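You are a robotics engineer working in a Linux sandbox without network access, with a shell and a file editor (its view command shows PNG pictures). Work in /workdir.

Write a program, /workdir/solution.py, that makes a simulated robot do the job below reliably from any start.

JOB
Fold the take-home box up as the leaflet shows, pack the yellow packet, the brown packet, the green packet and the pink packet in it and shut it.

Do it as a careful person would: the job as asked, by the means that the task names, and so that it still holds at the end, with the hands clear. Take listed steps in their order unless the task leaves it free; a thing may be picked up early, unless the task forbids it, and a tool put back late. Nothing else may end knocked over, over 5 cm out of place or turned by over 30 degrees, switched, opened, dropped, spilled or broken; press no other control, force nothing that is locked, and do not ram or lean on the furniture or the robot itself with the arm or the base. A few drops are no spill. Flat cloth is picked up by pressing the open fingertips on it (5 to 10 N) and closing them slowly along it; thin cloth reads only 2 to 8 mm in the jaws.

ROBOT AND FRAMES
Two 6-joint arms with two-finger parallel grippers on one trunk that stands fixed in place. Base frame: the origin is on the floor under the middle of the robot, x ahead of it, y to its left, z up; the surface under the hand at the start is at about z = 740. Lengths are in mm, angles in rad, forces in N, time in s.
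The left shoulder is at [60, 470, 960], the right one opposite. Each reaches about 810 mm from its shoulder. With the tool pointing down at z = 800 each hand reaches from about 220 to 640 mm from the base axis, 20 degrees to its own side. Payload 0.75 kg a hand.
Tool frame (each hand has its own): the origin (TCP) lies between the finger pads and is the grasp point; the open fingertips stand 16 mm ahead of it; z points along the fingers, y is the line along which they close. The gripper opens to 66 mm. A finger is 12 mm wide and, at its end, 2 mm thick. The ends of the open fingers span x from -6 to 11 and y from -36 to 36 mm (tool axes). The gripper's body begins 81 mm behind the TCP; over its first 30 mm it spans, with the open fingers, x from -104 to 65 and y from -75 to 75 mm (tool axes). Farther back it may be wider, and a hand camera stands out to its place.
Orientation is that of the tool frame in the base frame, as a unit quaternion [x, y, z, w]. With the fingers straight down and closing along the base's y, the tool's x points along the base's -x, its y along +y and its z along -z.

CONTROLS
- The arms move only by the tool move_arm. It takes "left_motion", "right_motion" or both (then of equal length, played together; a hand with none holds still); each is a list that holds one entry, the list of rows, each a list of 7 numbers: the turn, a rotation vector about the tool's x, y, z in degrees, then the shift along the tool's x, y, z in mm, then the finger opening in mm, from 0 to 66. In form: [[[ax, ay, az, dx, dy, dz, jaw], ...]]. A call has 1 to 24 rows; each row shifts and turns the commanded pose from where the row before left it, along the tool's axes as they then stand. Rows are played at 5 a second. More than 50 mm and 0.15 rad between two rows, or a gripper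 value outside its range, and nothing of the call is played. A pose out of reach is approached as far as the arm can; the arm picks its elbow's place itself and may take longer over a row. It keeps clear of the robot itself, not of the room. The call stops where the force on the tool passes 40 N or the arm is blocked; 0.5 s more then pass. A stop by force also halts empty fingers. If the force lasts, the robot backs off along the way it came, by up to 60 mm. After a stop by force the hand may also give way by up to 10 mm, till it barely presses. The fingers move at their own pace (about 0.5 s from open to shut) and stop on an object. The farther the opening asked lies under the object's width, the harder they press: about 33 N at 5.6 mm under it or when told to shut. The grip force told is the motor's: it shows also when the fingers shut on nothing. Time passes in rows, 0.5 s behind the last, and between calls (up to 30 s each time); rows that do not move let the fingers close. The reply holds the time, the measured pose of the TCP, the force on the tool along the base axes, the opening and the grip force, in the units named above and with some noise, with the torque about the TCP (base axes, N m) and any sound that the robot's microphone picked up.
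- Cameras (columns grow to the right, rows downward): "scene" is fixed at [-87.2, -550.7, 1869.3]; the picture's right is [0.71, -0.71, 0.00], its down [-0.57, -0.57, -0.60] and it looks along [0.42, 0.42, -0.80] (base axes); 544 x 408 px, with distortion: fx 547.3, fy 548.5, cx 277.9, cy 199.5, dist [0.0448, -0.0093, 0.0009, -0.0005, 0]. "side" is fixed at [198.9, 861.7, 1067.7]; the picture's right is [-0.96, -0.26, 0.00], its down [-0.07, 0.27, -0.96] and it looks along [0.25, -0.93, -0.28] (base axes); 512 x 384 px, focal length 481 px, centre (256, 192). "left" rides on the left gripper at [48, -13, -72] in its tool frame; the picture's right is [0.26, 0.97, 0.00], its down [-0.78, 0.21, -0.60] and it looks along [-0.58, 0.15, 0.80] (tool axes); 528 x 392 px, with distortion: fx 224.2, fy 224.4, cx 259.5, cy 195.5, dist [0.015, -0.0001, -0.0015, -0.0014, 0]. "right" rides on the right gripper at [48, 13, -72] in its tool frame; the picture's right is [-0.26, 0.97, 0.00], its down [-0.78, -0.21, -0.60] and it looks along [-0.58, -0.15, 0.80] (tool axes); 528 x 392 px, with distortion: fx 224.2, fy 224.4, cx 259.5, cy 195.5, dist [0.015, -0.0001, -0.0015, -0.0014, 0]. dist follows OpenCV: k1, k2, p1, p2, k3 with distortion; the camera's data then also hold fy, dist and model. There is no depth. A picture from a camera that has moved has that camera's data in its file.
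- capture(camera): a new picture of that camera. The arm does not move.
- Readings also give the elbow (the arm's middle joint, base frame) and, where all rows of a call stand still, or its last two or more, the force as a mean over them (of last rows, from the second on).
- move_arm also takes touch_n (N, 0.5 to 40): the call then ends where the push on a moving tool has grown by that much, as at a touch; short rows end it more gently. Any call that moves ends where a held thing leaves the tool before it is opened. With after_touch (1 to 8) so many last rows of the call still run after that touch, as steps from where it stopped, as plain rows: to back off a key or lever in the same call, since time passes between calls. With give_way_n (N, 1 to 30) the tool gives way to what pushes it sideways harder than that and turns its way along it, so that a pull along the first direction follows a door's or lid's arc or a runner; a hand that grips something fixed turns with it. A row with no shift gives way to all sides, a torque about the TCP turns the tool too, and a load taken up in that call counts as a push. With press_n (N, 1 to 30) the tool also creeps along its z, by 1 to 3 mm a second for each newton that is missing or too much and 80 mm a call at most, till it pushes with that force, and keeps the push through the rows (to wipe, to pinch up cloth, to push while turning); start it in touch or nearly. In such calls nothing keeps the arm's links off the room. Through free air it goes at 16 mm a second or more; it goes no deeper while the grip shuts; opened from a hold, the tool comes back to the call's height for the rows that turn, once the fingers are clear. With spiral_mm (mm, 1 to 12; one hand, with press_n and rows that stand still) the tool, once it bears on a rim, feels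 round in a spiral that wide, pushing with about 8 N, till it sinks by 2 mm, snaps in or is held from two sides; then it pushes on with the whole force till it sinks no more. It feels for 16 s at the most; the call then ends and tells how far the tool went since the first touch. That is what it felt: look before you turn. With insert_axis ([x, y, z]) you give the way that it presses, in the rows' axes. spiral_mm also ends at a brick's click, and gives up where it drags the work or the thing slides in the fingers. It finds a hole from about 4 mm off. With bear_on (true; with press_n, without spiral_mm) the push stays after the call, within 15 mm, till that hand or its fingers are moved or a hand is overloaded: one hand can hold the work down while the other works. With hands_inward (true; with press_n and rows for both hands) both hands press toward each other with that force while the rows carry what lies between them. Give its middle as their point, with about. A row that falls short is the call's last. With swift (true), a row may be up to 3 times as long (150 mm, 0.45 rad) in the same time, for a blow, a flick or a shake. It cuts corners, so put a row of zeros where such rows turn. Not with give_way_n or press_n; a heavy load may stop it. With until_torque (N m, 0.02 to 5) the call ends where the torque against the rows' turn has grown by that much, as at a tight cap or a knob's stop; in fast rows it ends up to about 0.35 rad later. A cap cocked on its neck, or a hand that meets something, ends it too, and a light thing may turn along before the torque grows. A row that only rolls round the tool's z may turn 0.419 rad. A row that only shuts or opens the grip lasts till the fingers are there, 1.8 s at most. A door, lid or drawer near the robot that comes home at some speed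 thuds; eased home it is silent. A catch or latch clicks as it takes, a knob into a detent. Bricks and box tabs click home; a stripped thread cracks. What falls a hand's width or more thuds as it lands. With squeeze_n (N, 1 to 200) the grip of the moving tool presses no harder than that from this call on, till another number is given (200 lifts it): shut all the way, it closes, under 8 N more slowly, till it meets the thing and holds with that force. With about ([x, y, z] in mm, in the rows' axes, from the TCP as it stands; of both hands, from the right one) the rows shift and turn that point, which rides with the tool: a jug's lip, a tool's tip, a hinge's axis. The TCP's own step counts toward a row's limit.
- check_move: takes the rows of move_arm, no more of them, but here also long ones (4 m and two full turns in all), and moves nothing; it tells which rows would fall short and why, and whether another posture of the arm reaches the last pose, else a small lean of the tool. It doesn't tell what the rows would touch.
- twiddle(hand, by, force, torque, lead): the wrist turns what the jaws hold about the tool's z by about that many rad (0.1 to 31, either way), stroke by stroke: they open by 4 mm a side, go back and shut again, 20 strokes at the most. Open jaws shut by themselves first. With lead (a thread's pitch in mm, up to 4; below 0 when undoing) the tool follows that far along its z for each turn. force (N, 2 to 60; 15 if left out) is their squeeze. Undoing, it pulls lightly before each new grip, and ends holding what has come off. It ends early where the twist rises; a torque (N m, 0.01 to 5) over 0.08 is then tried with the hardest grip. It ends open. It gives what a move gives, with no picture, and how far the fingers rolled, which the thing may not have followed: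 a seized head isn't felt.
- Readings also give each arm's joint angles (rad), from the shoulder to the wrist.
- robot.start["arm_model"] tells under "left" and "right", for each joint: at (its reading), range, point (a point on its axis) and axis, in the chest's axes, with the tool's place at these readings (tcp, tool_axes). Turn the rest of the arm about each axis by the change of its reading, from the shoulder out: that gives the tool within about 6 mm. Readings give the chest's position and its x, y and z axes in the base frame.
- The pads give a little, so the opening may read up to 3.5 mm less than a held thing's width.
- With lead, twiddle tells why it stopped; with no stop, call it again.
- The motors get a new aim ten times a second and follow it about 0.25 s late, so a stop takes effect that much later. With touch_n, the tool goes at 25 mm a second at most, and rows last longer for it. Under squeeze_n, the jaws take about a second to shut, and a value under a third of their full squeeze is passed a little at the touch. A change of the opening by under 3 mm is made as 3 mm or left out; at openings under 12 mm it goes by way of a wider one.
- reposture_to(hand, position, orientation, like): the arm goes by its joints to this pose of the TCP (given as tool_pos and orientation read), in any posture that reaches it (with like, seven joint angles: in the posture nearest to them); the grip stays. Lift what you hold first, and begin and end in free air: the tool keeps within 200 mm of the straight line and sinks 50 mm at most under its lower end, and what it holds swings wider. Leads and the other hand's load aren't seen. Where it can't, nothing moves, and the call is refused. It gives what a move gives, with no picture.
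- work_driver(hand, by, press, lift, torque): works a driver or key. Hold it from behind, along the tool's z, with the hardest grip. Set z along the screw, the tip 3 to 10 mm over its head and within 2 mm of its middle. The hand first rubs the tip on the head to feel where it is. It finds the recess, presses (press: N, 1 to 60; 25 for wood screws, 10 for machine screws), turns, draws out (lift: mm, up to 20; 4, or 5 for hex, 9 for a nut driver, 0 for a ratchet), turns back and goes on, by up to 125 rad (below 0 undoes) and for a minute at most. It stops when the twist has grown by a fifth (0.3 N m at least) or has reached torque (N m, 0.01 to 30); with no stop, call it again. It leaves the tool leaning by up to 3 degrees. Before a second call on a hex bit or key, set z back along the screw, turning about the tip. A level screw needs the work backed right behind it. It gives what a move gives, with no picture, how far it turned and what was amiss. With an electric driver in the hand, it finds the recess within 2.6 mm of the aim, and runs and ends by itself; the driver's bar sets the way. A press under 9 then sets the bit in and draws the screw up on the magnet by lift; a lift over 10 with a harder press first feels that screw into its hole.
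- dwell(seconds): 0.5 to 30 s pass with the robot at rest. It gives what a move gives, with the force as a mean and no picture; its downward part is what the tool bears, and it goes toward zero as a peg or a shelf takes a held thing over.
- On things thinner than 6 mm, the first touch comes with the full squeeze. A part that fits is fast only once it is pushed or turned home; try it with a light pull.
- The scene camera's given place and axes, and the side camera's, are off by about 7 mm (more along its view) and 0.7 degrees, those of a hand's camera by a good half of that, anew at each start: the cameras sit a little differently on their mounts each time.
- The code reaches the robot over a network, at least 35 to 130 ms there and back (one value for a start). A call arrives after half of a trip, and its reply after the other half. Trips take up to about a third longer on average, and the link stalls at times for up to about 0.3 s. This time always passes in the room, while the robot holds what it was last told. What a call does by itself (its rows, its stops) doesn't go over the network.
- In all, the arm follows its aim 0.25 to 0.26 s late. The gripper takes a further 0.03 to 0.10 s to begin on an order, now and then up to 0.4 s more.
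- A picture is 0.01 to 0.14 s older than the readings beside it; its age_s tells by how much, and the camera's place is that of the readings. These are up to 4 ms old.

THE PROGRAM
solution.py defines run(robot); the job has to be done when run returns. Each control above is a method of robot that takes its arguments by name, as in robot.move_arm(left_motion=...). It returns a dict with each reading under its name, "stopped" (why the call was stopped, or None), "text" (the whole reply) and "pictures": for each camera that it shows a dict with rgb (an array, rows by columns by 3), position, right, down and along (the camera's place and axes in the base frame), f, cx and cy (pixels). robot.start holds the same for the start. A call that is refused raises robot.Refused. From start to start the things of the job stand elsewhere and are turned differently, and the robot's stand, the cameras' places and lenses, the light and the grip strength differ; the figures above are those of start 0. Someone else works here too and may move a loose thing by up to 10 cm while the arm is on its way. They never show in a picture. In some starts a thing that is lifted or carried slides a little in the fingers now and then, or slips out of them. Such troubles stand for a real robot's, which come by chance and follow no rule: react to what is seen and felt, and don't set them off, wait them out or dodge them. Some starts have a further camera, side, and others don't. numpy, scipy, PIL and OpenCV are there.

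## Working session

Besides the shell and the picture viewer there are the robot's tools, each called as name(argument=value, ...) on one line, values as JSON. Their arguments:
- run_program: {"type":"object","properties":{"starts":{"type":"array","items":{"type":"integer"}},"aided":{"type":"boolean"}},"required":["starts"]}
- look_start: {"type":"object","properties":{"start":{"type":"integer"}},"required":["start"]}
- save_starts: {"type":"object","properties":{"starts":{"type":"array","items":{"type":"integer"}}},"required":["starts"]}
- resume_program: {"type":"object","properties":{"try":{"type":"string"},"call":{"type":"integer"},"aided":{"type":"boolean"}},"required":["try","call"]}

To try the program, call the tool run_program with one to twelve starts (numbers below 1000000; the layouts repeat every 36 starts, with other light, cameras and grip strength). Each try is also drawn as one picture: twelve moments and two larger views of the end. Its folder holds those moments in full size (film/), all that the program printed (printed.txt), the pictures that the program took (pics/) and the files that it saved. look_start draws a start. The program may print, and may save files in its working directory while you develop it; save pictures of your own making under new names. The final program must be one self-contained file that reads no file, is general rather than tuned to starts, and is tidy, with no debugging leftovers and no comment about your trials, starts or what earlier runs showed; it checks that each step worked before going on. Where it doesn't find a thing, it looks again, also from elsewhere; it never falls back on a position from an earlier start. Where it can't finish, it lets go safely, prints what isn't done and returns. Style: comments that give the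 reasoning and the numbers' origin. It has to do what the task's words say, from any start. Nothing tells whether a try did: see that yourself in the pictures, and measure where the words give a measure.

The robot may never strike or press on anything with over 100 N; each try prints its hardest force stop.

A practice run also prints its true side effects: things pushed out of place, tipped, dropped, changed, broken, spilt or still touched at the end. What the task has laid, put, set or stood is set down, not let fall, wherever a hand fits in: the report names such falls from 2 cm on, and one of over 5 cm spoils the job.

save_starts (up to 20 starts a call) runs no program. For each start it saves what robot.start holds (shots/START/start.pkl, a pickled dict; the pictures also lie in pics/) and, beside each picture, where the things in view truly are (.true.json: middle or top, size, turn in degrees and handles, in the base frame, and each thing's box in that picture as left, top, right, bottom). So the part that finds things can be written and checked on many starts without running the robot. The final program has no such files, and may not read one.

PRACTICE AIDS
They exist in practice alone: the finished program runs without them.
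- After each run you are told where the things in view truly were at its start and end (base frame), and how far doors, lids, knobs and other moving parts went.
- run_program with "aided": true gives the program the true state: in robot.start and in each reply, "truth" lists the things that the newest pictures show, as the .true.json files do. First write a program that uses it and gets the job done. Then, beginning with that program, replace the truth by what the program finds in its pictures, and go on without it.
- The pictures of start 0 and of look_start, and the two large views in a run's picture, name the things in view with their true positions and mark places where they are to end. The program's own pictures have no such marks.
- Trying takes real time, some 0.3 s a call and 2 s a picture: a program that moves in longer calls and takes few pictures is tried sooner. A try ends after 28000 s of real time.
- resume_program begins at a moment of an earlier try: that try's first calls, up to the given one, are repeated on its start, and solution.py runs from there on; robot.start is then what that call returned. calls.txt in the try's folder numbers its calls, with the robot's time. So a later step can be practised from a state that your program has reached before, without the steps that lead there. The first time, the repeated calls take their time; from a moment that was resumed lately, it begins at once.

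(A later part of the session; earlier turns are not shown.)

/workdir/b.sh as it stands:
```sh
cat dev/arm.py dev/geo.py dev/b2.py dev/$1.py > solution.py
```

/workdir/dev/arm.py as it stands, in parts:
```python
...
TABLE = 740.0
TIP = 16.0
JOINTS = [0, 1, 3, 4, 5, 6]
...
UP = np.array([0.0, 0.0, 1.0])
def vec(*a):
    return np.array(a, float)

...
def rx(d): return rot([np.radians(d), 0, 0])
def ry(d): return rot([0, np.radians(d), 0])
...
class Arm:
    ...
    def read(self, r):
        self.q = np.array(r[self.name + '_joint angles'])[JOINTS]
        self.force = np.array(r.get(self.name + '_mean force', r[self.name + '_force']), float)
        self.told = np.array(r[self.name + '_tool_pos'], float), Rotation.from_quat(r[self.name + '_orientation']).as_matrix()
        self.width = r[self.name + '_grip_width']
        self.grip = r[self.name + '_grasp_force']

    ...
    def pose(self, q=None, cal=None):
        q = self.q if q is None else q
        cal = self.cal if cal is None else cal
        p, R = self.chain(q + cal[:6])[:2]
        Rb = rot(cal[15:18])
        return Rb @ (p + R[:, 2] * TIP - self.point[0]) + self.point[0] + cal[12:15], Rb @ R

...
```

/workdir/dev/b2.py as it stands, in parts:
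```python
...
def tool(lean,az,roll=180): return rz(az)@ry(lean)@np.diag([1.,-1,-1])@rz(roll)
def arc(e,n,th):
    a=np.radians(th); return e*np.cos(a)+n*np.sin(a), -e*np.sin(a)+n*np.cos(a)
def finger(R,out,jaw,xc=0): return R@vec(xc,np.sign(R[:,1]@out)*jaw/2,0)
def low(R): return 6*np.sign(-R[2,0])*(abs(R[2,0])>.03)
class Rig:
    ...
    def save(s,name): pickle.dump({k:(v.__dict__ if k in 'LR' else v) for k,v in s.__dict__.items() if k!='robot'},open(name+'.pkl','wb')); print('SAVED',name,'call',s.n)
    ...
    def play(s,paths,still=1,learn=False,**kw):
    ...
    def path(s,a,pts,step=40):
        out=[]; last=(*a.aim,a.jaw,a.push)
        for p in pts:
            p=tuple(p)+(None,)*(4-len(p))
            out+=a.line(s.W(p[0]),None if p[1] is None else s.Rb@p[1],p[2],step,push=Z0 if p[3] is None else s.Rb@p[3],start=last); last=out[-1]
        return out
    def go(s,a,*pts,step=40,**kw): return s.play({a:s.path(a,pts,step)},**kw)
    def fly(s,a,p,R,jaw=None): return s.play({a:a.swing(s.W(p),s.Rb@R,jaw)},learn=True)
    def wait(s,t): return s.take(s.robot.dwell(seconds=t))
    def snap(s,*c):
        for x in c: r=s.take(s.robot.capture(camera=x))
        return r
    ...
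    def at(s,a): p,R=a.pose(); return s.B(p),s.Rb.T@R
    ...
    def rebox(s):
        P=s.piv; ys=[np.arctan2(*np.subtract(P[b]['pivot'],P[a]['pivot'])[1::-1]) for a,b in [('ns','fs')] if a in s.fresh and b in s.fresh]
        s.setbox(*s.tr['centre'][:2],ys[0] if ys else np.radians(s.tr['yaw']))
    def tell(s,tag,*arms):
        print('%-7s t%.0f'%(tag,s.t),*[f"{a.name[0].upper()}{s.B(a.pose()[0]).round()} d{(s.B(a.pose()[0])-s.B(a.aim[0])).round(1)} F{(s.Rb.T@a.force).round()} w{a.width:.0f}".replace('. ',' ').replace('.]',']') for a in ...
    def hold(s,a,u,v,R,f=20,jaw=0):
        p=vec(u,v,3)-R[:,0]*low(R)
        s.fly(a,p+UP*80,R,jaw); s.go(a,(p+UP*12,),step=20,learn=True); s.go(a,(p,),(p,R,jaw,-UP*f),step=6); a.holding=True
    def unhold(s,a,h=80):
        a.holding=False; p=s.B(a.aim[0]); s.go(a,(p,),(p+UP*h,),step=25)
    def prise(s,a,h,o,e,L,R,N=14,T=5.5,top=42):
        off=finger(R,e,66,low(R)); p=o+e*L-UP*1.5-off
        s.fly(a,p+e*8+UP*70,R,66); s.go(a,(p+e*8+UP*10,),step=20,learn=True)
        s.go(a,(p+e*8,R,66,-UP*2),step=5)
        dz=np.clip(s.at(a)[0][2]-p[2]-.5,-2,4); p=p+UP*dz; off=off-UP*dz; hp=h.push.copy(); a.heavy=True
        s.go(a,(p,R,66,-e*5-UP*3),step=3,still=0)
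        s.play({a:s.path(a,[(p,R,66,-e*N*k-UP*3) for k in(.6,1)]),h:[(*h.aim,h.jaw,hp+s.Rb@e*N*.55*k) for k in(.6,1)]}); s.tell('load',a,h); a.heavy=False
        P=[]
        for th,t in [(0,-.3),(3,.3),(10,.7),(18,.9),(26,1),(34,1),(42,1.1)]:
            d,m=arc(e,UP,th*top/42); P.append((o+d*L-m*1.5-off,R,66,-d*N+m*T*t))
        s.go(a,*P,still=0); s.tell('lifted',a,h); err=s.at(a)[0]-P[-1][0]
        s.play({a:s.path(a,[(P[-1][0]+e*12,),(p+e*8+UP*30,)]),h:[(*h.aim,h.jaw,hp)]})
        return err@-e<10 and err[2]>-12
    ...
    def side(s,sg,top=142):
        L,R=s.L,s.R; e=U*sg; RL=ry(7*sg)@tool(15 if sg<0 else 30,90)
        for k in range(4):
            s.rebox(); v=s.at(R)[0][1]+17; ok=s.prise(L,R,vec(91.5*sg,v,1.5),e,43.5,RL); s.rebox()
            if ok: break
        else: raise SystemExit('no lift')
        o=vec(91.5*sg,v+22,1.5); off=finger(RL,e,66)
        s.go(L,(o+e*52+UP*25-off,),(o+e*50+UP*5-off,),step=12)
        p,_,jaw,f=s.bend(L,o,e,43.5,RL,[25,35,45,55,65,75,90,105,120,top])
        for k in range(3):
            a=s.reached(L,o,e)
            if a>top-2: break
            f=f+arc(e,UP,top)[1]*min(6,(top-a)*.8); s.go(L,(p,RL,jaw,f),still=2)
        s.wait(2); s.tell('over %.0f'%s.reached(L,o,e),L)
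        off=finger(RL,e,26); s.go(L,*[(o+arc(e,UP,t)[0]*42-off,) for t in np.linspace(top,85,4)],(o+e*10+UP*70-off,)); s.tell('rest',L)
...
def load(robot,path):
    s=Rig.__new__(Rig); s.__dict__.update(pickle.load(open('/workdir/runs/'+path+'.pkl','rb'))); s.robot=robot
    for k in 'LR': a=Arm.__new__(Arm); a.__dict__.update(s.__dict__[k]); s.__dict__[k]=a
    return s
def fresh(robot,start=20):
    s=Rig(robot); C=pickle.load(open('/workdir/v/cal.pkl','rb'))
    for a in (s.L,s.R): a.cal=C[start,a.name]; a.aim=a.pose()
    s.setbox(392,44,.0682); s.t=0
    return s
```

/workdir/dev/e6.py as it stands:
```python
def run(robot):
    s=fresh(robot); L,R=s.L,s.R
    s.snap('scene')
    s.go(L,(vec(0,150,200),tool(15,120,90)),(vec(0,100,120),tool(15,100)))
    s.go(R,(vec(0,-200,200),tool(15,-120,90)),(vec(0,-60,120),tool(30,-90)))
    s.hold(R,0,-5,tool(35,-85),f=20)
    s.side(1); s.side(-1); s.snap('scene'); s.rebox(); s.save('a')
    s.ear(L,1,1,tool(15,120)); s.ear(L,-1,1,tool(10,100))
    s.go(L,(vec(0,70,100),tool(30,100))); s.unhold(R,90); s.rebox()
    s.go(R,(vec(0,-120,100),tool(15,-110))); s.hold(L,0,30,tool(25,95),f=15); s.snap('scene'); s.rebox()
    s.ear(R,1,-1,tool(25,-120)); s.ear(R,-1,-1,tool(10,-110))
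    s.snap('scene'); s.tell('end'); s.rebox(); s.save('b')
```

```bash
cd /workdir
python3 - <<'EOF'
s=open('dev/arm.py').read()
s=s.replace("TIP = 16.0","TIP = np.array([3.5, 0.0, 16.0])").replace("R[:, 2] * TIP","R @ TIP")
open('dev/arm.py','w').write(s)
s=open('dev/b2.py').read()
s=s.replace("return 6*np.sign","return 5*np.sign").replace("a.cal=C[start,a.name];","a.cal=C[start,a.name]; a.cal[14]+=2 if a is s.R else -.5;")
open('dev/b2.py','w').write(s)
s=open('dev/e6.py').read()
s=s.replace("""    s.go(L,(vec(0,150,200),tool(15,120,90)),(vec(0,100,120),tool(15,100)))
    s.go(R,(vec(0,-200,200),tool(15,-120,90)),(vec(0,-60,120),tool(30,-90)))
""","""    s.fly(L,vec(0,140,160),tool(15,100))
""").replace("s.go(L,(vec(0,70,100),tool(30,100)))","s.fly(L,vec(0,70,100),tool(30,100))").replace("s.go(R,(vec(0,-120,100),tool(15,-110)))","s.fly(R,vec(0,-120,100),tool(15,-110))")
open('dev/e6.py','w').write(s)
EOF
sh b.sh e6
```

```text
(no output)
```

run_program(starts=[20], aided=true)

```text
start 20: the program ran to its end; ended at 110 s after 58 calls; force stops 0; side effects: take home box is still touched; picture: runs/023_start20/film.png
truly, at the start (base frame, mm): take-home box middle [392.0, 44.0, 741.0], turned 4.0 degrees; packet middle [287.0, -279.0, 752.0], turned 111.0 degrees; take-home box inside top [392.0, 46.0, 743.0], turned 4.0 degrees; packet middle [634.0, -286.0, 752.0], turned 125.0 degrees; packet middle [405.0, -251.0, 752.0], turned 139.0 degrees; packet middle [524.0, -243.0, 752.0], turned -102.0 degrees; take-home box left side middle [279.0, 36.0, 741.0], turned to 0.0 degrees (shut 90.0, open 0.0); take-home box back wall middle [385.0, 152.0, 741.0], turned to -0.0 degrees (shut 90.0, open 0.0); take-home box left back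 ear middle [272.0, 144.0, 741.0], turned to 0.0 degrees (shut 90.0, open 0.0); take-home box inner wall middle [403.0, -113.0, 741.0], turned to 0.0 degrees (shut 90.0, open 0.0); take-home box front wall middle [400.0, -64.0, 741.0], turned to -0.0 degrees (shut 90.0, open 0.0); take-home box left front ear middle [287.0, -74.0, 741.0], turned to -0.0 degrees (shut 90.0, open 0.0); take-home box right side middle [505.0, 52.0, 741.0], turned to 0.0 degrees (shut 90.0, open 0.0); take-home box wall top middle [401.0, -89.0, 741.0], turned to -0.0 degrees (shut 90.0, open 0.0); take-home box right back ear middle [498.0, 159.0, 741.0], turned to 0.0 degrees (shut 90.0, open 0.0); take-home box lid middle [378.0, 255.0, 741.0], turned to 0.0 degrees (shut 90.0, open 0.0)
truly, at the end (base frame, mm): take-home box middle [395.0, 42.0, 741.0], turned 3.0 degrees; packet middle [287.0, -279.0, 752.0], turned 111.0 degrees; take-home box inside top [395.0, 44.0, 743.0], turned 3.0 degrees; packet middle [634.0, -286.0, 752.0], turned 125.0 degrees; packet middle [405.0, -251.0, 752.0], turned 139.0 degrees; packet middle [524.0, -243.0, 752.0], turned -102.0 degrees; take-home box back wall middle [389.0, 150.0, 741.0], turned to 0.1 degrees (shut 90.0, open 0.0); take-home box left front ear middle [328.0, -49.0, 770.0], turned to 81.6 degrees (shut 90.0, open 0.0); take-home box right back ear middle [463.0, 134.0, 767.0], turned to 80.0 degrees (shut 90.0, open 0.0); take-home box left back ear middle [316.0, 125.0, 769.0], turned to 81.2 degrees (shut 90.0, open 0.0); take-home box left side middle [297.0, 37.0, 762.0], turned to 72.7 degrees (shut 90.0, open 0.0); take-home box right side middle [491.0, 48.0, 763.0], turned to 78.2 degrees (shut 90.0, open 0.0); take-home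 box front wall middle [401.0, -66.0, 741.0], turned to -0.0 degrees (shut 90.0, open 0.0); take-home box wall top middle [403.0, -91.0, 742.0], turned to 0.0 degrees (shut 90.0, open 0.0); take-home box right front ear middle [470.0, -42.0, 768.0], turned to 77.8 degrees (shut 90.0, open 0.0); take-home box inner wall middle [404.0, -115.0, 742.0], turned to -0.0 degrees (shut 90.0, open 0.0)
truly, parts that move: take-home box left side turns from 90 (shut) to 0 (open) degrees: 0 at the start, 0 to 138.3 on the way, 72.7 at the end; take-home box back wall turns from 90 (shut) to 0 (open) degrees: -0 at the start, -0 to 0.1 on the way, 0.1 at the end; take-home box left back ear turns from 90 (shut) to 0 (open) degrees: 0 at the start, -8.1 to 144.9 on the way, 81.2 at the end; take-home box inner wall turns from 90 (shut) to 0 (open) degrees: 0 at the start, 0 to 0 on the way, -0 at the end; take-home box front wall turns from 90 (shut) to 0 (open) degrees: -0 at the start, -0 to 0.1 on the way, -0 at the end; take-home box left front ear turns from 90 (shut) to 0 (open) degrees: -0 at the start, -8.1 to 146.6 on the way, 81.6 at the end; take-home box right side turns from 90 (shut) to 0 (open) degrees: 0 at the start, 0 to 152.3 on the way, 78.2 at the end; take-home box wall top turns from 90 (shut) to 0 (open) degrees: -0 at the start, -0 to -0 on the way, 0 at the end
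load    t18 L[101  11   8] d[-1.2  0.4  0.9] F[15  1  7] w66 R[-1 -2  6] d[-1  -1.1 -0 ] F[-7  2 23] w0 box 392 44 741 4/0 
lifted  t20 L[90 11 38] d[-2.5  0.3  1.7] F[16 -1  2] w66 R[-1 -2  6] d[-0.5 -1.2 -0.1] F[-5  3 22] w0 box 392 44 741 4/0 fs=44
over 150 t32 L[46 37 24] d[-5.6 -0.4 -2.6] F[ 5  4 11] w27 box 392 44 741 4/0 fs=152 ffe=-49 fbe=-49
rest    t34 L[89 38 72] d[ 0.5  0.3 -0.9] F[-1 -0 -2] w26 box 392 44 741 4/0 fs=86 ffe=-24 fbe=-24
  GAP (9.0, 'f-', 'cam', 5)
load    t42 L[-102   11    5] d[0.5 1.2 0.1] F[-19   7   9] w66 R[-2 -3  6] d[-1.2 -1.9 -0.2] F[12  5 20] w0 box 392 43 741 4/0 fs=86 ffe=-24 fbe=-24
lifted  t44 L[-92  11  33] d[-0.2  1.1 -1 ] F[-15   2   3] w66 R[-2 -3  6] d[-1.2 -1.9 -0.2] F[13  4 22] w0 box 392 43 741 4/0 ns=40 fs=86 ffe=-24 fbe=-24
over 141 t53 L[-51  39  27] d[0.4 1.6 0.7] F[-6  3  8] w27 box 395 42 741 3/0 ns=138 fs=86 nfe=-8 ffe=-24 nbe=-8 fbe=-24
rest    t55 L[-86  33  77] d[ 2.5 -3.4  3.4] F[ 2 -4 -2] w26 box 395 42 741 3/0 ns=77 fs=86 ffe=-24 fbe=-24
SAVED a call 30
ear     t64 L[68 57 26] d[-1.9  0.7 -6.1] F[-4  4  1] w0 box 395 42 741 3/0 ns=77 fs=79 ffe=-24 fbe=144
ear     t75 L[-72  55  33] d[-2.7 -1.2  0.8] F[-1  3  1] w0 box 395 42 741 3/0 ns=78 fs=79 ffe=-24 nbe=145 fbe=80
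ear     t98 R[ 67 -60  24] d[-2.3 -3.3 -7.5] F[-5 -5  1] w0 box 395 42 741 3/0 ns=73 fs=80 ffe=140 nbe=81 fbe=80
ear     t109 R[-72 -57  31] d[-1.9 -0.4 -1.2] F[-3 -5  1] w0 box 395 42 741 3/0 ns=77 fs=78 nfe=146 ffe=78 nbe=81 fbe=80
end     t110 box 395 42 741 3/0 ns=73 fs=78 nfe=82 ffe=78 nbe=81 fbe=80
SAVED b call 58
```

```bash
cd /workdir; cat >> dev/b2.py <<'EOF'
def tv(lean,side=15): return rx(lean)@ry(-side)@np.diag([1.,-1,-1])
def front_up(s,u=0):
    L,R=s.L,s.R; e=-V; o=vec(u,-86.5,1.5)
    for k in range(3):
        s.rebox()
        if s.prise(R,L,o,e,89.7,tv(8),N=11,T=3,top=36): break
    s.tell('prised',R); s.rebox()
def roll(s,u=0,th0=12):
    L,R=s.L,s.R; e=-V; o=vec(u,-86.5,1.5); Rt=tv(42,10); f=arc(e,UP,71)[0]
    s.go(R,(o+e*105+UP*45,Rt,0)); s.go(R,(o+e*98+UP*5,),step=15,learn=True); P=[]
    for th in np.r_[th0-4,np.arange(th0+8,88,12),90]:
        d,m=arc(e,UP,th); P.append((o+d*89.7-m*3-(f if th<71 else d)*11,Rt,0,m*3))
    s.go(R,*P); s.tell('up',R); P=[]
    for ph,lam,jaw in[(90,42,0),(105,42,12),(120,42,28),(135,42,41),(150,36,46),(165,28,45),(180,20,42),(195,14,39),(210,8,35),(225,4,31),(240,0,24),(255,0,17),(270,0,9)]:
        d,m=arc(e,UP,ph); c=o+UP*43.1+arc(e,UP,min(ph,180))[0]*6.7; Rt=tv(lam,10)
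        P.append((c+d*29-m*2.5-finger(Rt,V,jaw),Rt,jaw,m*7 if ph<=180 else UP*m[2]*8))
    s.go(R,*P[:4]); s.tell('135',R); s.go(R,*P[4:7]); s.tell('180',R); s.go(R,*P[7:10]); s.tell('225',R); s.go(R,*P[10:]); s.tell('270',R)
    s.go(R,(P[-1][0],None,2),still=4); s.tell('pinch',R); s.snap('scene'); s.save('c')
    s.go(R,(P[-1][0],None,25),(P[-1][0]+UP*70,)); s.tell('free',R)
EOF
cat > dev/e8.py <<'EOF'
def run(robot):
    s=load(robot,'023_start20/b'); L,R=s.L,s.R
    s.snap('scene'); front_up(s); s.save('b2'); roll(s); s.snap('scene','right','left'); s.save('d')
EOF
sh b.sh e8
```

```text
(no output)
```

resume_program(try="023_start20", call=58, aided=true)

```text
start 20: the program ran to its end; ended at 159 s after 29 calls; force stops 0; side effects: take home box is still touched; take home box inner is still touched; picture: runs/024_start20/film.png
truly, at the start (base frame, mm): take-home box middle [392.0, 44.0, 741.0], turned 4.0 degrees; packet middle [287.0, -279.0, 752.0], turned 111.0 degrees; take-home box inside top [392.0, 46.0, 743.0], turned 4.0 degrees; packet middle [634.0, -286.0, 752.0], turned 125.0 degrees; packet middle [405.0, -251.0, 752.0], turned 139.0 degrees; packet middle [524.0, -243.0, 752.0], turned -102.0 degrees; take-home box left side middle [279.0, 36.0, 741.0], turned to 0.0 degrees (shut 90.0, open 0.0); take-home box back wall middle [385.0, 152.0, 741.0], turned to -0.0 degrees (shut 90.0, open 0.0); take-home box left back ear middle [272.0, 144.0, 741.0], turned to 0.0 degrees (shut 90.0, open 0.0); take-home box inner wall middle [403.0, -113.0, 741.0], turned to 0.0 degrees (shut 90.0, open 0.0); take-home box front wall middle [400.0, -64.0, 741.0], turned to -0.0 degrees (shut 90.0, open 0.0); take-home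 box left front ear middle [287.0, -74.0, 741.0], turned to -0.0 degrees (shut 90.0, open 0.0); take-home box right side middle [505.0, 52.0, 741.0], turned to 0.0 degrees (shut 90.0, open 0.0); take-home box wall top middle [401.0, -89.0, 741.0], turned to -0.0 degrees (shut 90.0, open 0.0); take-home box right back ear middle [498.0, 159.0, 741.0], turned to 0.0 degrees (shut 90.0, open 0.0); take-home box lid middle [378.0, 255.0, 741.0], turned to 0.0 degrees (shut 90.0, open 0.0)
truly, at the end (base frame, mm): take-home box middle [396.0, 44.0, 741.0], turned 4.0 degrees; packet middle [287.0, -279.0, 752.0], turned 111.0 degrees; take-home box inside top [396.0, 45.0, 743.0], turned 4.0 degrees; packet middle [634.0, -286.0, 752.0], turned 125.0 degrees; packet middle [405.0, -251.0, 752.0], turned 139.0 degrees; packet middle [524.0, -243.0, 752.0], turned -102.0 degrees; take-home box inner wall middle [403.0, -54.0, 811.0], turned to 2.5 degrees (shut 90.0, open 0.0); take-home box wall top middle [403.0, -53.0, 787.0], turned to 10.0 degrees (shut 90.0, open 0.0); take-home box back wall middle [389.0, 152.0, 742.0], turned to 0.2 degrees (shut 90.0, open 0.0); take-home box front wall middle [402.0, -48.0, 763.0], turned to 76.2 degrees (shut 90.0, open 0.0); take-home box right back ear middle [462.0, 136.0, 767.0], turned to 79.9 degrees (shut 90.0, open 0.0); take-home box left back ear middle [315.0, 125.0, 769.0], turned to 81.1 degrees (shut 90.0, open 0.0); take-home box left front ear middle [330.0, -47.0, 770.0], turned to 84.6 degrees (shut 90.0, open 0.0); take-home box right side middle [492.0, 50.0, 763.0], turned to 77.8 degrees (shut 90.0, open 0.0); take-home box left side middle [298.0, 37.0, 762.0], turned to 72.5 degrees (shut 90.0, open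 0.0); take-home box right front ear middle [471.0, -37.0, 768.0], turned to 85.8 degrees (shut 90.0, open 0.0)
truly, parts that move: take-home box left side turns from 90 (shut) to 0 (open) degrees: 0 at the start, 0 to 138.3 on the way, 72.5 at the end; take-home box back wall turns from 90 (shut) to 0 (open) degrees: -0 at the start, -0 to 0.2 on the way, 0.2 at the end; take-home box left back ear turns from 90 (shut) to 0 (open) degrees: 0 at the start, -8.1 to 144.9 on the way, 81.1 at the end; take-home box inner wall turns from 90 (shut) to 0 (open) degrees: 0 at the start, -2.8 to 12.5 on the way, 2.5 at the end; take-home box front wall turns from 90 (shut) to 0 (open) degrees: -0 at the start, -0 to 92.2 on the way, 76.2 at the end; take-home box left front ear turns from 90 (shut) to 0 (open) degrees: -0 at the start, -8.1 to 146.6 on the way, 84.6 at the end; take-home box right side turns from 90 (shut) to 0 (open) degrees: 0 at the start, 0 to 152.3 on the way, 77.8 at the end; take-home box wall top turns from 90 (shut) to 0 (open) degrees: -0 at the start, -0.8 to 22.8 on the way, 10 at the end
load    t126 R[   4 -143    6] d[-0.5  0.4  0.9] F[ -8 -20  13] w66 L[-0 27  5] d[-0.8  1.2 -0.2] F[-1  9 19] w0 box 395 42 741 3/0 ns=73 fs=78 nfe=82 ffe=78 nbe=81 fbe=80
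lifted  t129 R[  -6 -112   57] d[-10.3  15.9  -0.7] F[-0 -1 -4] w64 L[-0 26  5] d[-0.6  0.9  0.2] F[-0  7 18] w0 box 395 43 741 3/0 ns=73 fs=78 nfe=82 ffe=78 nbe=81 fbe=80 fw=1
load    t137 R[   3 -143    6] d[-1.5  0.6  1 ] F[ -6 -18  10] w66 L[-0 27  5] d[-0.5  1.1 -0.1] F[ 2  8 19] w0 box 395 43 741 3/0 ns=73 fs=78 nfe=82 ffe=78 nbe=81 fbe=80 fw=1
lifted  t139 R[   1 -120   58] d[-4   7.8 -0.2] F[ 1 -7 -2] w65 L[-0 26  5] d[-0.6  0.9 -0 ] F[ 2  6 20] w0 box 395 43 741 3/0 ns=73 fs=78 nfe=82 ffe=78 nbe=81 fbe=80 fw=23 wt=23 iw=12
prised  t140 R[   5 -151   37] d[-0.1  1.1  1.4] F[1 1 2] w64 box 395 43 741 3/0 ns=73 fs=78 nfe=82 ffe=78 nbe=81 fbe=80 fw=6 wt=7
SAVED b2 call 74
  REACH right [ 406. -148.  786.] 150.7
  REACH right [ 406. -141.  746.] 167.4
  REACH right [400. -46. 820.] 165.6
up      t148 R[ -3 -90  79] d[-2.7 -0.6 -1 ] F[-4 -5  2] w0 box 396 44 741 4/0 ns=73 fs=78 nfe=86 ffe=87 nbe=81 fbe=80 fw=80 wt=16 iw=7
  REACH right [400. -35. 798.] 93.0
135     t150 R[ -6 -73  63] d[-6.3  4.9  5.6] F[-6 -7 13] w41 box 396 44 741 4/0 ns=73 fs=78 nfe=96 ffe=99 nbe=81 fbe=80 fw=92 wt=7 iw=-3
  REACH right [399. -27. 780.] 37.3
180     t152 R[ -4 -79  27] d[ -3.7  -9  -13 ] F[-4 -6  1] w42 box 396 44 741 4/0 ns=73 fs=78 nfe=82 ffe=81 nbe=81 fbe=80 fw=62 wt=6
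225     t154 R[ -2 -82  16] d[-1.7 -8.6 -8.8] F[-5 -6  2] w31 box 396 44 741 4/0 ns=73 fs=78 nfe=83 ffe=84 nbe=81 fbe=80 fw=72 wt=9 iw=1
  GAP (7.3, 'cam', 'rail', 0)
270     t155 R[  1 -86  15] d[ 1.1 -4.2 -1.1] F[ 5  5 -1] w10 box 396 44 741 4/0 ns=73 fs=78 nfe=86 ffe=87 nbe=81 fbe=80 fw=81 wt=8 iw=1
pinch   t157 R[  1 -87  14] d[ 1.4 -5  -1.6] F[ 5  2 -0] w3 box 396 44 741 4/0 ns=73 fs=78 nfe=88 ffe=89 nbe=81 fbe=80 fw=87 wt=8 iw=1
SAVED c call 83
free    t158 R[ -0 -87  81] d[-0.3 -5.1 -4.5] F[-0 -2 -4] w25 box 396 44 741 4/0 ns=72 fs=78 nfe=85 ffe=86 nbe=81 fbe=80 fw=76 wt=10 iw=2
SAVED d call 87
```

```bash
cd /workdir; sed -i 's/return rx(lean)@ry(-side)@np.diag(\[1.,-1,-1\])/return rx(lean)@ry(-side)@np.diag([-1.,1,-1])/; s/N=11,T=3,top=36/N=6,T=2.5,top=40/' dev/b2.py
sed -i 's/s.go(a,(p,R,66,-e\*5-UP\*3),step=3,still=0)/s.go(a,(p,R,66,-e*N*.35-UP*3),step=3,still=0)/' dev/b2.py; sh b.sh e8
```

```text
(no output)
```

resume_program(try="023_start20", call=58, aided=true)

```text
start 20: the program ran to its end; ended at 139 s after 21 calls; force stops 0; side effects: take home box is still touched; picture: runs/025_start20/film.png
truly, at the start (base frame, mm): take-home box middle [392.0, 44.0, 741.0], turned 4.0 degrees; packet middle [287.0, -279.0, 752.0], turned 111.0 degrees; take-home box inside top [392.0, 46.0, 743.0], turned 4.0 degrees; packet middle [634.0, -286.0, 752.0], turned 125.0 degrees; packet middle [405.0, -251.0, 752.0], turned 139.0 degrees; packet middle [524.0, -243.0, 752.0], turned -102.0 degrees; take-home box left side middle [279.0, 36.0, 741.0], turned to 0.0 degrees (shut 90.0, open 0.0); take-home box back wall middle [385.0, 152.0, 741.0], turned to -0.0 degrees (shut 90.0, open 0.0); take-home box left back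 ear middle [272.0, 144.0, 741.0], turned to 0.0 degrees (shut 90.0, open 0.0); take-home box inner wall middle [403.0, -113.0, 741.0], turned to 0.0 degrees (shut 90.0, open 0.0); take-home box front wall middle [400.0, -64.0, 741.0], turned to -0.0 degrees (shut 90.0, open 0.0); take-home box left front ear middle [287.0, -74.0, 741.0], turned to -0.0 degrees (shut 90.0, open 0.0); take-home box right side middle [505.0, 52.0, 741.0], turned to 0.0 degrees (shut 90.0, open 0.0); take-home box wall top middle [401.0, -89.0, 741.0], turned to -0.0 degrees (shut 90.0, open 0.0); take-home box right back ear middle [498.0, 159.0, 741.0], turned to 0.0 degrees (shut 90.0, open 0.0); take-home box lid middle [378.0, 255.0, 741.0], turned to 0.0 degrees (shut 90.0, open 0.0)
truly, at the end (base frame, mm): take-home box middle [395.0, 42.0, 741.0], turned 3.0 degrees; packet middle [287.0, -279.0, 752.0], turned 111.0 degrees; take-home box inside top [395.0, 44.0, 743.0], turned 3.0 degrees; packet middle [634.0, -286.0, 752.0], turned 125.0 degrees; packet middle [405.0, -242.0, 752.0], turned 139.0 degrees; packet middle [524.0, -243.0, 752.0], turned -102.0 degrees; take-home box back wall middle [389.0, 150.0, 741.0], turned to 0.1 degrees (shut 90.0, open 0.0); take-home box right back ear middle [462.0, 134.0, 767.0], turned to 80.0 degrees (shut 90.0, open 0.0); take-home box left back ear middle [316.0, 125.0, 769.0], turned to 81.1 degrees (shut 90.0, open 0.0); take-home box left front ear middle [328.0, -49.0, 770.0], turned to 81.5 degrees (shut 90.0, open 0.0); take-home box front wall middle [401.0, -66.0, 742.0], turned to 0.8 degrees (shut 90.0, open 0.0); take-home box right front ear middle [470.0, -42.0, 768.0], turned to 77.8 degrees (shut 90.0, open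 0.0); take-home box right side middle [491.0, 48.0, 763.0], turned to 78.2 degrees (shut 90.0, open 0.0); take-home box left side middle [297.0, 37.0, 762.0], turned to 72.7 degrees (shut 90.0, open 0.0); take-home box wall top middle [403.0, -91.0, 742.0], turned to -0.9 degrees (shut 90.0, open 0.0); take-home box inner wall middle [404.0, -115.0, 742.0], turned to -0.7 degrees (shut 90.0, open 0.0)
truly, parts that move: take-home box left side turns from 90 (shut) to 0 (open) degrees: 0 at the start, 0 to 72.7 on the way, 72.7 at the end; take-home box back wall turns from 90 (shut) to 0 (open) degrees: -0 at the start, -0 to 0.1 on the way, 0.1 at the end; take-home box left back ear turns from 90 (shut) to 0 (open) degrees: 0 at the start, 0 to 81.2 on the way, 81.1 at the end; take-home box inner wall turns from 90 (shut) to 0 (open) degrees: 0 at the start, -0.7 to 0 on the way, -0.7 at the end; take-home box front wall turns from 90 (shut) to 0 (open) degrees: -0 at the start, -0 to 0.8 on the way, 0.8 at the end; take-home box left front ear turns from 90 (shut) to 0 (open) degrees: -0 at the start, -0 to 81.6 on the way, 81.5 at the end; take-home box right side turns from 90 (shut) to 0 (open) degrees: 0 at the start, 0 to 78.2 on the way, 78.2 at the end; take-home box wall top turns from 90 (shut) to 0 (open) degrees: -0 at the start, -0.9 to -0 on the way, -0.9 at the end
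load    t119 R[   6 -143    7] d[0.9 0.4 1 ] F[ -7 -16  10] w66 L[-0 26  5] d[-0.7  0.9  0.1] F[ 2  4 17] w0 box 395 42 741 3/0 ns=73 fs=78 nfe=82 ffe=78 nbe=81 fbe=80
lifted  t121 R[  -1 -114   63] d[-6.3  9.8 -0.4] F[-0 -0 -3] w66 L[-0 26  5] d[-0.7  0.6  0.1] F[ 1  3 20] w0 box 395 42 741 3/0 ns=73 fs=78 nfe=82 ffe=78 nbe=81 fbe=80
prised  t123 R[   6 -149   36] d[ 0.8  2.4 -0.1] F[1 1 1] w66 box 395 42 741 3/0 ns=73 fs=78 nfe=82 ffe=78 nbe=81 fbe=80
SAVED b2 call 66
up      t128 R[ -4 -87  79] d[-3.9  2.4 -1.1] F[-3 -4  1] w0 box 395 42 741 3/0 ns=73 fs=78 nfe=82 ffe=78 nbe=81 fbe=80
135     t130 R[ -7 -75  52] d[-7.3  2.9 -5.7] F[-3 -3  2] w41 box 395 42 741 3/0 ns=73 fs=78 nfe=82 ffe=78 nbe=81 fbe=80
180     t132 R[ -7 -75  28] d[ -6.9  -4.5 -12.2] F[-4 -4  1] w44 box 395 42 741 3/0 ns=73 fs=78 nfe=82 ffe=78 nbe=81 fbe=80
225     t134 R[ -7 -76  15] d[-6.7 -3.1 -9.7] F[-4 -5  1] w30 box 395 42 741 3/0 ns=73 fs=78 nfe=82 ffe=78 nbe=81 fbe=80
  GAP (7.4, 'cam', 'rail', 0)
270     t135 R[ -2 -80  15] d[-1.7  1.6 -0.4] F[ 5  6 -2] w10 box 395 42 741 3/0 ns=73 fs=78 nfe=82 ffe=78 nbe=81 fbe=80
pinch   t137 R[ -1 -81  15] d[-1.3  0.8 -0.1] F[-3 -4  0] w2 box 395 42 741 3/0 ns=73 fs=78 nfe=82 ffe=78 nbe=81 fbe=80
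SAVED c call 75
free    t138 R[ -3 -81  84] d[-3   1  -1.7] F[-1 -0 -3] w25 box 395 42 741 3/0 ns=73 fs=78 nfe=82 ffe=78 nbe=81 fbe=80
SAVED d call 79
```

```bash
cd /workdir; python3 - <<'EOF'
s=open('dev/b2.py').read()
s=s.replace("-e*N*.35-UP*3","-e*5-UP*3").replace("(p,R,66,-e*N*k-UP*3) for k in(.6,1)","(p,R,66,-e*15*k-UP*3) for k in(.6,1)").replace("s.tell('load',a,h)","s.tell('load %.1f'%dz,a)").replace("s.tell('lifted',a,h)","s.tell('lifted',a)")
s=s.replace("-d*N+m*T*t))","-d*np.interp(th,[0,10],[14,N])+m*T*t))")
s=s.replace("N=6,T=2.5,top=40","N=10,T=2.5,top=40")
s=s.replace("    s.tell('prised',R); s.rebox()\n","""    else: raise SystemExit('no lift')
    s.tell('prised',R); s.rebox(); Rt=tv(14); off=finger(Rt,e,66)
    s.go(R,(o+e*98+UP*30-off,Rt),(o+e*97+UP*5-off,),step=12); P=[]
    for th in range(10,105,12):
        d,m=arc(e,UP,th); P.append((o+d*89.7-m*1.5-arc(e,UP,max(th,72))[0]*11-off,Rt,66,m*3-d*max(0,(60-th)/12)))
    s.go(R,*P,still=8); s.tell('bent',R); s.go(R,(P[-1][0]+UP*25+e*5,)); s.tell('rest',R)
""")
s=s.replace("""    s.go(R,(o+e*105+UP*45,Rt,0)); s.go(R,(o+e*98+UP*5,),step=15,learn=True); P=[]
    for th in np.r_[th0-4,np.arange(th0+8,88,12),90]:""","""    s.go(R,(o+e*85+UP*105,None,0),(o+e*80+UP*60,Rt,0),learn=True); P=[]
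    for th in (45,60,75,90):""")
open('dev/b2.py','w').write(s)
EOF
cat > dev/e8.py <<'EOF'
def run(robot):
    s=load(robot,'023_start20/b'); L,R=s.L,s.R
    s.snap('scene'); s.unhold(L,30); s.hold(L,0,38,tool(33,95),f=19); front_up(s); s.save('b2'); roll(s); s.snap('scene','right','left'); s.save('d')
EOF
sh b.sh e8
```

```text
(no output)
```

resume_program(try="023_start20", call=58, aided=true)

```text
start 20: the program ran to its end; ended at 160 s after 34 calls; force stops 0; side effects: take home box is still touched; take home box inner is still touched; picture: runs/026_start20/film.png
truly, at the start (base frame, mm): take-home box middle [392.0, 44.0, 741.0], turned 4.0 degrees; packet middle [287.0, -279.0, 752.0], turned 111.0 degrees; take-home box inside top [392.0, 46.0, 743.0], turned 4.0 degrees; packet middle [634.0, -286.0, 752.0], turned 125.0 degrees; packet middle [405.0, -251.0, 752.0], turned 139.0 degrees; packet middle [524.0, -243.0, 752.0], turned -102.0 degrees; take-home box left side middle [279.0, 36.0, 741.0], turned to 0.0 degrees (shut 90.0, open 0.0); take-home box back wall middle [385.0, 152.0, 741.0], turned to -0.0 degrees (shut 90.0, open 0.0); take-home box left back ear middle [272.0, 144.0, 741.0], turned to 0.0 degrees (shut 90.0, open 0.0); take-home box inner wall middle [403.0, -113.0, 741.0], turned to 0.0 degrees (shut 90.0, open 0.0); take-home box front wall middle [400.0, -64.0, 741.0], turned to -0.0 degrees (shut 90.0, open 0.0); take-home box left front ear middle [287.0, -74.0, 741.0], turned to -0.0 degrees (shut 90.0, open 0.0); take-home box right side middle [505.0, 52.0, 741.0], turned to 0.0 degrees (shut 90.0, open 0.0); take-home box wall top middle [401.0, -89.0, 741.0], turned to -0.0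 degrees (shut 90.0, open 0.0); take-home box right back ear middle [498.0, 159.0, 741.0], turned to 0.0 degrees (shut 90.0, open 0.0); take-home box lid middle [378.0, 255.0, 741.0], turned to 0.0 degrees (shut 90.0, open 0.0)
truly, at the end (base frame, mm): take-home box middle [396.0, 46.0, 741.0], turned 4.0 degrees; packet middle [287.0, -279.0, 752.0], turned 111.0 degrees; take-home box inside top [396.0, 47.0, 743.0], turned 4.0 degrees; packet middle [634.0, -286.0, 752.0], turned 125.0 degrees; packet middle [405.0, -251.0, 752.0], turned 139.0 degrees; packet middle [524.0, -243.0, 752.0], turned -102.0 degrees; take-home box inner wall middle [403.0, -57.0, 804.0], turned to 21.9 degrees (shut 90.0, open 0.0); take-home box wall top middle [404.0, -64.0, 781.0], turned to 32.4 degrees (shut 90.0, open 0.0); take-home box back wall middle [389.0, 154.0, 741.0], turned to 0.3 degrees (shut 90.0, open 0.0); take-home box front wall middle [403.0, -53.0, 760.0], turned to 56.5 degrees (shut 90.0, open 0.0); take-home box left back ear middle [318.0, 127.0, 768.0], turned to 81.1 degrees (shut 90.0, open 0.0); take-home box right back ear middle [460.0, 138.0, 765.0], turned to 79.9 degrees (shut 90.0, open 0.0); take-home box left front ear middle [333.0, -46.0, 768.0], turned to 81.6 degrees (shut 90.0, open 0.0); take-home box right front ear middle [469.0, -36.0, 766.0], turned to 83.4 degrees (shut 90.0, open 0.0); take-home box left side middle [300.0, 39.0, 763.0], turned to 77.5 degrees (shut 90.0, open 0.0); take-home box right side middle [490.0, 52.0, 763.0], turned to 83.8 degrees (shut 90.0, open 0.0)
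truly, parts that move: take-home box left side turns from 90 (shut) to 0 (open) degrees: 0 at the start, 0 to 82.2 on the way, 77.5 at the end; take-home box back wall turns from 90 (shut) to 0 (open) degrees: -0 at the start, -0 to 0.3 on the way, 0.3 at the end; take-home box left back ear turns from 90 (shut) to 0 (open) degrees: 0 at the start, 0 to 81.2 on the way, 81.1 at the end; take-home box inner wall turns from 90 (shut) to 0 (open) degrees: 0 at the start, -1.2 to 46.3 on the way, 21.9 at the end; take-home box front wall turns from 90 (shut) to 0 (open) degrees: -0 at the start, -0 to 94.1 on the way, 56.5 at the end; take-home box left front ear turns from 90 (shut) to 0 (open) degrees: -0 at the start, -0 to 119.1 on the way, 81.6 at the end; take-home box right side turns from 90 (shut) to 0 (open) degrees: 0 at the start, 0 to 83.8 on the way, 83.8 at the end; take-home box wall top turns from 90 (shut) to 0 (open) degrees: -0 at the start, -0 to 60.3 on the way, 32.4 at the end
load -0.3 t126 R[   3 -143    6] d[-1.8  0.8  0.8] F[ -6 -22   8] w66 box 395 43 741 3/0 ns=73 fs=78 nfe=82 ffe=78 nbe=81 fbe=80
lifted  t128 R[  -6 -111   62] d[-10.5  12.2  -1.6] F[-1 -1 -2] w66 box 395 43 741 3/0 ns=73 fs=78 nfe=82 ffe=78 nbe=81 fbe=80 iw=-1
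load -0.3 t135 R[   5 -143    7] d[0.3 0.9 1.2] F[ -6 -25  12] w66 box 395 44 741 3/0 ns=73 fs=78 nfe=82 ffe=78 nbe=81 fbe=80 wt=1 iw=-1
lifted  t137 R[   2 -117   62] d[-3   6.9 -2 ] F[ 1 -5 -1] w66 box 395 44 741 4/0 ns=73 fs=78 nfe=82 ffe=78 nbe=81 fbe=80 fw=22 wt=28 iw=13
prised  t139 R[   6 -151   35] d[ 1.3  1  -0.4] F[2 2 2] w66 box 395 44 741 3/0 ns=73 fs=78 nfe=82 ffe=78 nbe=81 fbe=80 fw=5 wt=9
bent    t144 R[ -0 -49  89] d[-0.3  1.2  0.6] F[-3 -7  1] w66 box 395 44 741 4/0 ns=73 fs=78 nfe=88 ffe=88 nbe=81 fbe=80 fw=84 wt=18 iw=6
rest    t145 R[ -0 -56 111] d[-0.3 -0.1 -2.3] F[ 1  2 -2] w66 box 395 44 741 4/0 ns=73 fs=78 nfe=82 ffe=78 nbe=81 fbe=80 fw=42 wt=10 iw=1
SAVED b2 call 80
up      t149 R[ -5 -87  80] d[-4.8  2.4 -0.6] F[-5 -6  2] w0 box 395 44 741 4/0 ns=73 fs=78 nfe=87 ffe=88 nbe=81 fbe=80 fw=83 wt=14 iw=3
135     t151 R[ -6 -74  58] d[-5.7  4.5  0.3] F[-4 -4  7] w41 box 395 44 741 4/0 ns=73 fs=78 nfe=103 ffe=109 nbe=81 fbe=80 fw=94 wt=31 iw=12
180     t153 R[ -5 -70  45] d[-5.1  0.7  4.7] F[-11 -11  17] w43 box 395 44 741 4/0 ns=80 fs=80 nfe=115 ffe=114 nbe=81 fbe=80 fw=94 wt=51 iw=29
225     t154 R[ -4 -66  47] d[-3.7  6.7 21.9] F[-16 -17  28] w33 box 396 45 741 4/0 ns=81 fs=81 nfe=115 ffe=113 nbe=81 fbe=80 fw=94 wt=44 iw=46
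270     t156 R[  2 -69  51] d[ 2  12.6 35.1] F[-4  2 20] w9 box 396 46 741 4/0 ns=82 fs=82 nfe=118 ffe=119 nbe=81 fbe=80 fw=93 wt=56 iw=29
pinch   t158 R[  4 -71  49] d[ 3.6 11.2 33.7] F[-8 -3 32] w4 box 396 46 741 4/0 ns=82 fs=82 nfe=119 ffe=119 nbe=81 fbe=80 fw=93 wt=60 iw=24
SAVED c call 88
free    t159 R[ -1 -84  82] d[-0.7 -2.1 -3.6] F[-1 -2 -3] w25 box 396 46 741 4/0 ns=78 fs=84 nfe=82 ffe=83 nbe=81 fbe=80 fw=56 wt=32 iw=22
SAVED d call 92
```

```bash
cd /workdir; sed -n '60,76p' runs/026_start20/calls.txt | cut -c1-700
```

```text
60 112.1 s move_arm
61 113.6 s move_arm
62 115.3 s move_arm
63 116.8 s move_arm
64 120.8 s move_arm
65 122.2 s move_arm
66 123.4 s move_arm
67 124.5 s move_arm
68 125.7 s move_arm
69 127.7 s move_arm
70 129.1 s move_arm
71 130.3 s move_arm
72 131.7 s move_arm
73 132.9 s move_arm
74 134.0 s move_arm
75 135.2 s move_arm
76 137.2 s move_arm
```

```bash
cd /workdir; cat > dev/e9.py <<'EOF'
def run(robot):
    s=load(robot,'023_start20/b'); L,R=s.L,s.R
    s.snap('scene'); s.unhold(L,30); s.hold(L,0,38,tool(33,95),f=19); s.rebox()
    a,h,o,e,Ln,Rt,N,T=R,L,vec(0,-86.5,1.5),-V,89.7,tv(8),10,2.5
    def t(tag):
        print(tag,(s.at(a)[0]-p).round(1),'dir',a.dir.round(0),'lag',((a.qc-a.q)*1e3).round(0),'F',(s.Rb.T@a.force).round(0),s.tr['centre'],[s.ang[k] for k in('fw','wt','iw')])
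    off=finger(Rt,e,66,low(Rt)); p=o+e*Ln-UP*1.5-off
    s.fly(a,p+e*8+UP*70,Rt,66); s.go(a,(p+e*8+UP*10,),step=20,learn=True); t('above')
    s.go(a,(p+e*8,Rt,66,-UP*2),step=5); t('down'); hp=h.push.copy(); a.heavy=True
    s.go(a,(p,Rt,66,-e*5-UP*3),step=3,still=0); t('in')
    s.play({a:s.path(a,[(p,Rt,66,-e*15*k-UP*3) for k in(.6,1)]),h:[(*h.aim,h.jaw,hp+s.Rb@e*N*.55*k) for k in(.6,1)]}); t('load'); a.heavy=False
    s.snap('right','scene'); s.save('l')
    for th,k in [(0,-.3),(.7,0),(1.5,.1),(3,.3),(6,.5),(10,.7),(18,.9)]:
        d,m=arc(e,UP,th); s.go(a,(o+d*Ln-m*1.5-off,Rt,66,-d*14+m*T*k),still=0); t(th)
    s.wait(2); t('wait')
EOF
sh b.sh e9
```

```text
(no output)
```

resume_program(try="023_start20", call=58, aided=true)

```text
start 20: the program ran to its end; ended at 134 s after 20 calls; force stops 0; side effects: take home box is still touched; take home box inner is still touched; picture: runs/027_start20/film.png
truly, at the start (base frame, mm): take-home box middle [392.0, 44.0, 741.0], turned 4.0 degrees; packet middle [287.0, -279.0, 752.0], turned 111.0 degrees; take-home box inside top [392.0, 46.0, 743.0], turned 4.0 degrees; packet middle [634.0, -286.0, 752.0], turned 125.0 degrees; packet middle [405.0, -251.0, 752.0], turned 139.0 degrees; packet middle [524.0, -243.0, 752.0], turned -102.0 degrees; take-home box left side middle [279.0, 36.0, 741.0], turned to 0.0 degrees (shut 90.0, open 0.0); take-home box back wall middle [385.0, 152.0, 741.0], turned to -0.0 degrees (shut 90.0, open 0.0); take-home box left back ear middle [272.0, 144.0, 741.0], turned to 0.0 degrees (shut 90.0, open 0.0); take-home box inner wall middle [403.0, -113.0, 741.0], turned to 0.0 degrees (shut 90.0, open 0.0); take-home box front wall middle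 [400.0, -64.0, 741.0], turned to -0.0 degrees (shut 90.0, open 0.0); take-home box left front ear middle [287.0, -74.0, 741.0], turned to -0.0 degrees (shut 90.0, open 0.0); take-home box right side middle [505.0, 52.0, 741.0], turned to 0.0 degrees (shut 90.0, open 0.0); take-home box wall top middle [401.0, -89.0, 741.0], turned to -0.0 degrees (shut 90.0, open 0.0); take-home box right back ear middle [498.0, 159.0, 741.0], turned to 0.0 degrees (shut 90.0, open 0.0); take-home box lid middle [378.0, 255.0, 741.0], turned to 0.0 degrees (shut 90.0, open 0.0)
truly, at the end (base frame, mm): take-home box middle [396.0, 44.0, 741.0], turned 4.0 degrees; packet middle [287.0, -279.0, 752.0], turned 111.0 degrees; take-home box inside top [395.0, 46.0, 743.0], turned 4.0 degrees; packet middle [634.0, -286.0, 752.0], turned 125.0 degrees; packet middle [405.0, -251.0, 752.0], turned 139.0 degrees; packet middle [524.0, -243.0, 752.0], turned -102.0 degrees; take-home box inner wall middle [405.0, -109.0, 760.0], turned to 13.9 degrees (shut 90.0, open 0.0); take-home box wall top middle [404.0, -89.0, 747.0], turned to 14.4 degrees (shut 90.0, open 0.0); take-home box front wall middle [402.0, -64.0, 744.0], turned to 5.4 degrees (shut 90.0, open 0.0); take-home box back wall middle [389.0, 152.0, 741.0], turned to 0.2 degrees (shut 90.0, open 0.0); take-home box right back ear middle [462.0, 136.0, 767.0], turned to 80.0 degrees (shut 90.0, open 0.0); take-home box left back ear middle [315.0, 126.0, 769.0], turned to 81.1 degrees (shut 90.0, open 0.0); take-home box right front ear middle [471.0, -40.0, 768.0], turned to 77.8 degrees (shut 90.0, open 0.0); take-home box left front ear middle [329.0, -48.0, 770.0], turned to 81.5 degrees (shut 90.0, open 0.0); take-home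 box right side middle [491.0, 50.0, 763.0], turned to 78.2 degrees (shut 90.0, open 0.0); take-home box left side middle [298.0, 38.0, 762.0], turned to 72.7 degrees (shut 90.0, open 0.0)
truly, parts that move: take-home box left side turns from 90 (shut) to 0 (open) degrees: 0 at the start, 0 to 72.7 on the way, 72.7 at the end; take-home box back wall turns from 90 (shut) to 0 (open) degrees: -0 at the start, -0 to 0.2 on the way, 0.2 at the end; take-home box left back ear turns from 90 (shut) to 0 (open) degrees: 0 at the start, 0 to 81.2 on the way, 81.1 at the end; take-home box inner wall turns from 90 (shut) to 0 (open) degrees: 0 at the start, 0 to 13.9 on the way, 13.9 at the end; take-home box front wall turns from 90 (shut) to 0 (open) degrees: -0 at the start, -0 to 5.4 on the way, 5.4 at the end; take-home box left front ear turns from 90 (shut) to 0 (open) degrees: -0 at the start, -0 to 81.6 on the way, 81.5 at the end; take-home box right side turns from 90 (shut) to 0 (open) degrees: 0 at the start, 0 to 78.2 on the way, 78.2 at the end; take-home box wall top turns from 90 (shut) to 0 (open) degrees: -0 at the start, -0 to 14.4 on the way, 14.4 at the end
above [ 0.5 -7.3 10.3] dir [ 0.  1.  1. -1. -1.  1.] lag [  4.   2.  17.  -1. -13.   8.] F [1. 1. 2.] [395.0, 42.0, 741.0] [0.0, 0.0, -0.0]
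down [ 0.1 -8.2  0.4] dir [ 0.  1.  1. -1. -1.  1.] lag [ 3.  7. 15. -0. -8.  4.] F [1. 1. 3.] [395.0, 42.0, 741.0] [0.0, 0.0, -0.0]
in [-2.2 -0.4  0.5] dir [ 1.  1. -1.  1.  1.  1.] lag [ 14.   9.  -7.  21. -11.  -2.] F [-3. -9.  5.] [395.0, 42.0, 741.0] [-0.0, 0.0, -0.0]
load [-2.2  0.4  0.1] dir [ 1.  1. -1.  1. -1.  1.] lag [ 40.   2. -15.  29. -36.   8.] F [ -5. -22.   5.] [395.0, 43.0, 741.0] [-0.0, -0.0, -0.0]
SAVED l call 70
0 [-1.4  0.6  0.6] dir [-1. -0. -1. -1.  1. -1.] lag [ 31. -25. -14.  22. -29.  -8.] F [ -5. -18.  -1.] [395.0, 43.0, 741.0] [0.0, -0.0, -0.0]
0.7 [-1.9  1.   0.5] dir [-1. -0. -1.  1.  1. -1.] lag [ 31. -31. -14.  26. -27.   2.] F [ -2. -19.  -1.] [395.0, 43.0, 741.0] [0.1, -0.0, -0.0]
1.5 [-1.4  1.6  1.1] dir [-1. -1. -1. -1.  1. -1.] lag [ 31. -47. -12.  17. -24.   2.] F [ -3. -15.  -3.] [395.0, 43.0, 741.0] [0.3, -0.0, -0.0]
3 [-1.6  1.2  2. ] dir [-1. -1. -1. -0.  1. -1.] lag [ 31. -51. -12.  22. -25.   1.] F [ -2. -15.  -3.] [395.0, 43.0, 741.0] [0.7, -0.0, -0.0]
6 [-1.5  1.4  4.6] dir [-1. -1. -1.  1.  1. -1.] lag [ 32. -55. -11.  28. -22.  -2.] F [ -0. -15.  -4.] [395.0, 43.0, 741.0] [2.5, 0.1, -0.0]
10 [-0.5  2.4 12.2] dir [-1. -1. -1.  1.  1. -1.] lag [ 33. -50. -13.  30. -15.  -5.] F [ -1. -15.  -1.] [396.0, 44.0, 741.0] [3.4, 3.8, 3.3]
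18 [-1.   7.3 28.3] dir [ 1. -1. -1.  1.  1. -1.] lag [ 36. -39. -11.  27. -16.   7.] F [  1. -15.   0.] [396.0, 44.0, 741.0] [5.4, 13.1, 12.3]
wait [-0.9  9.1 30.3] dir [ 1. -1. -1.  1.  1. -1.] lag [ 34. -37.  -7.  25. -19.   7.] F [ -0. -14.   1.] [396.0, 44.0, 741.0] [5.4, 14.4, 13.9]
```

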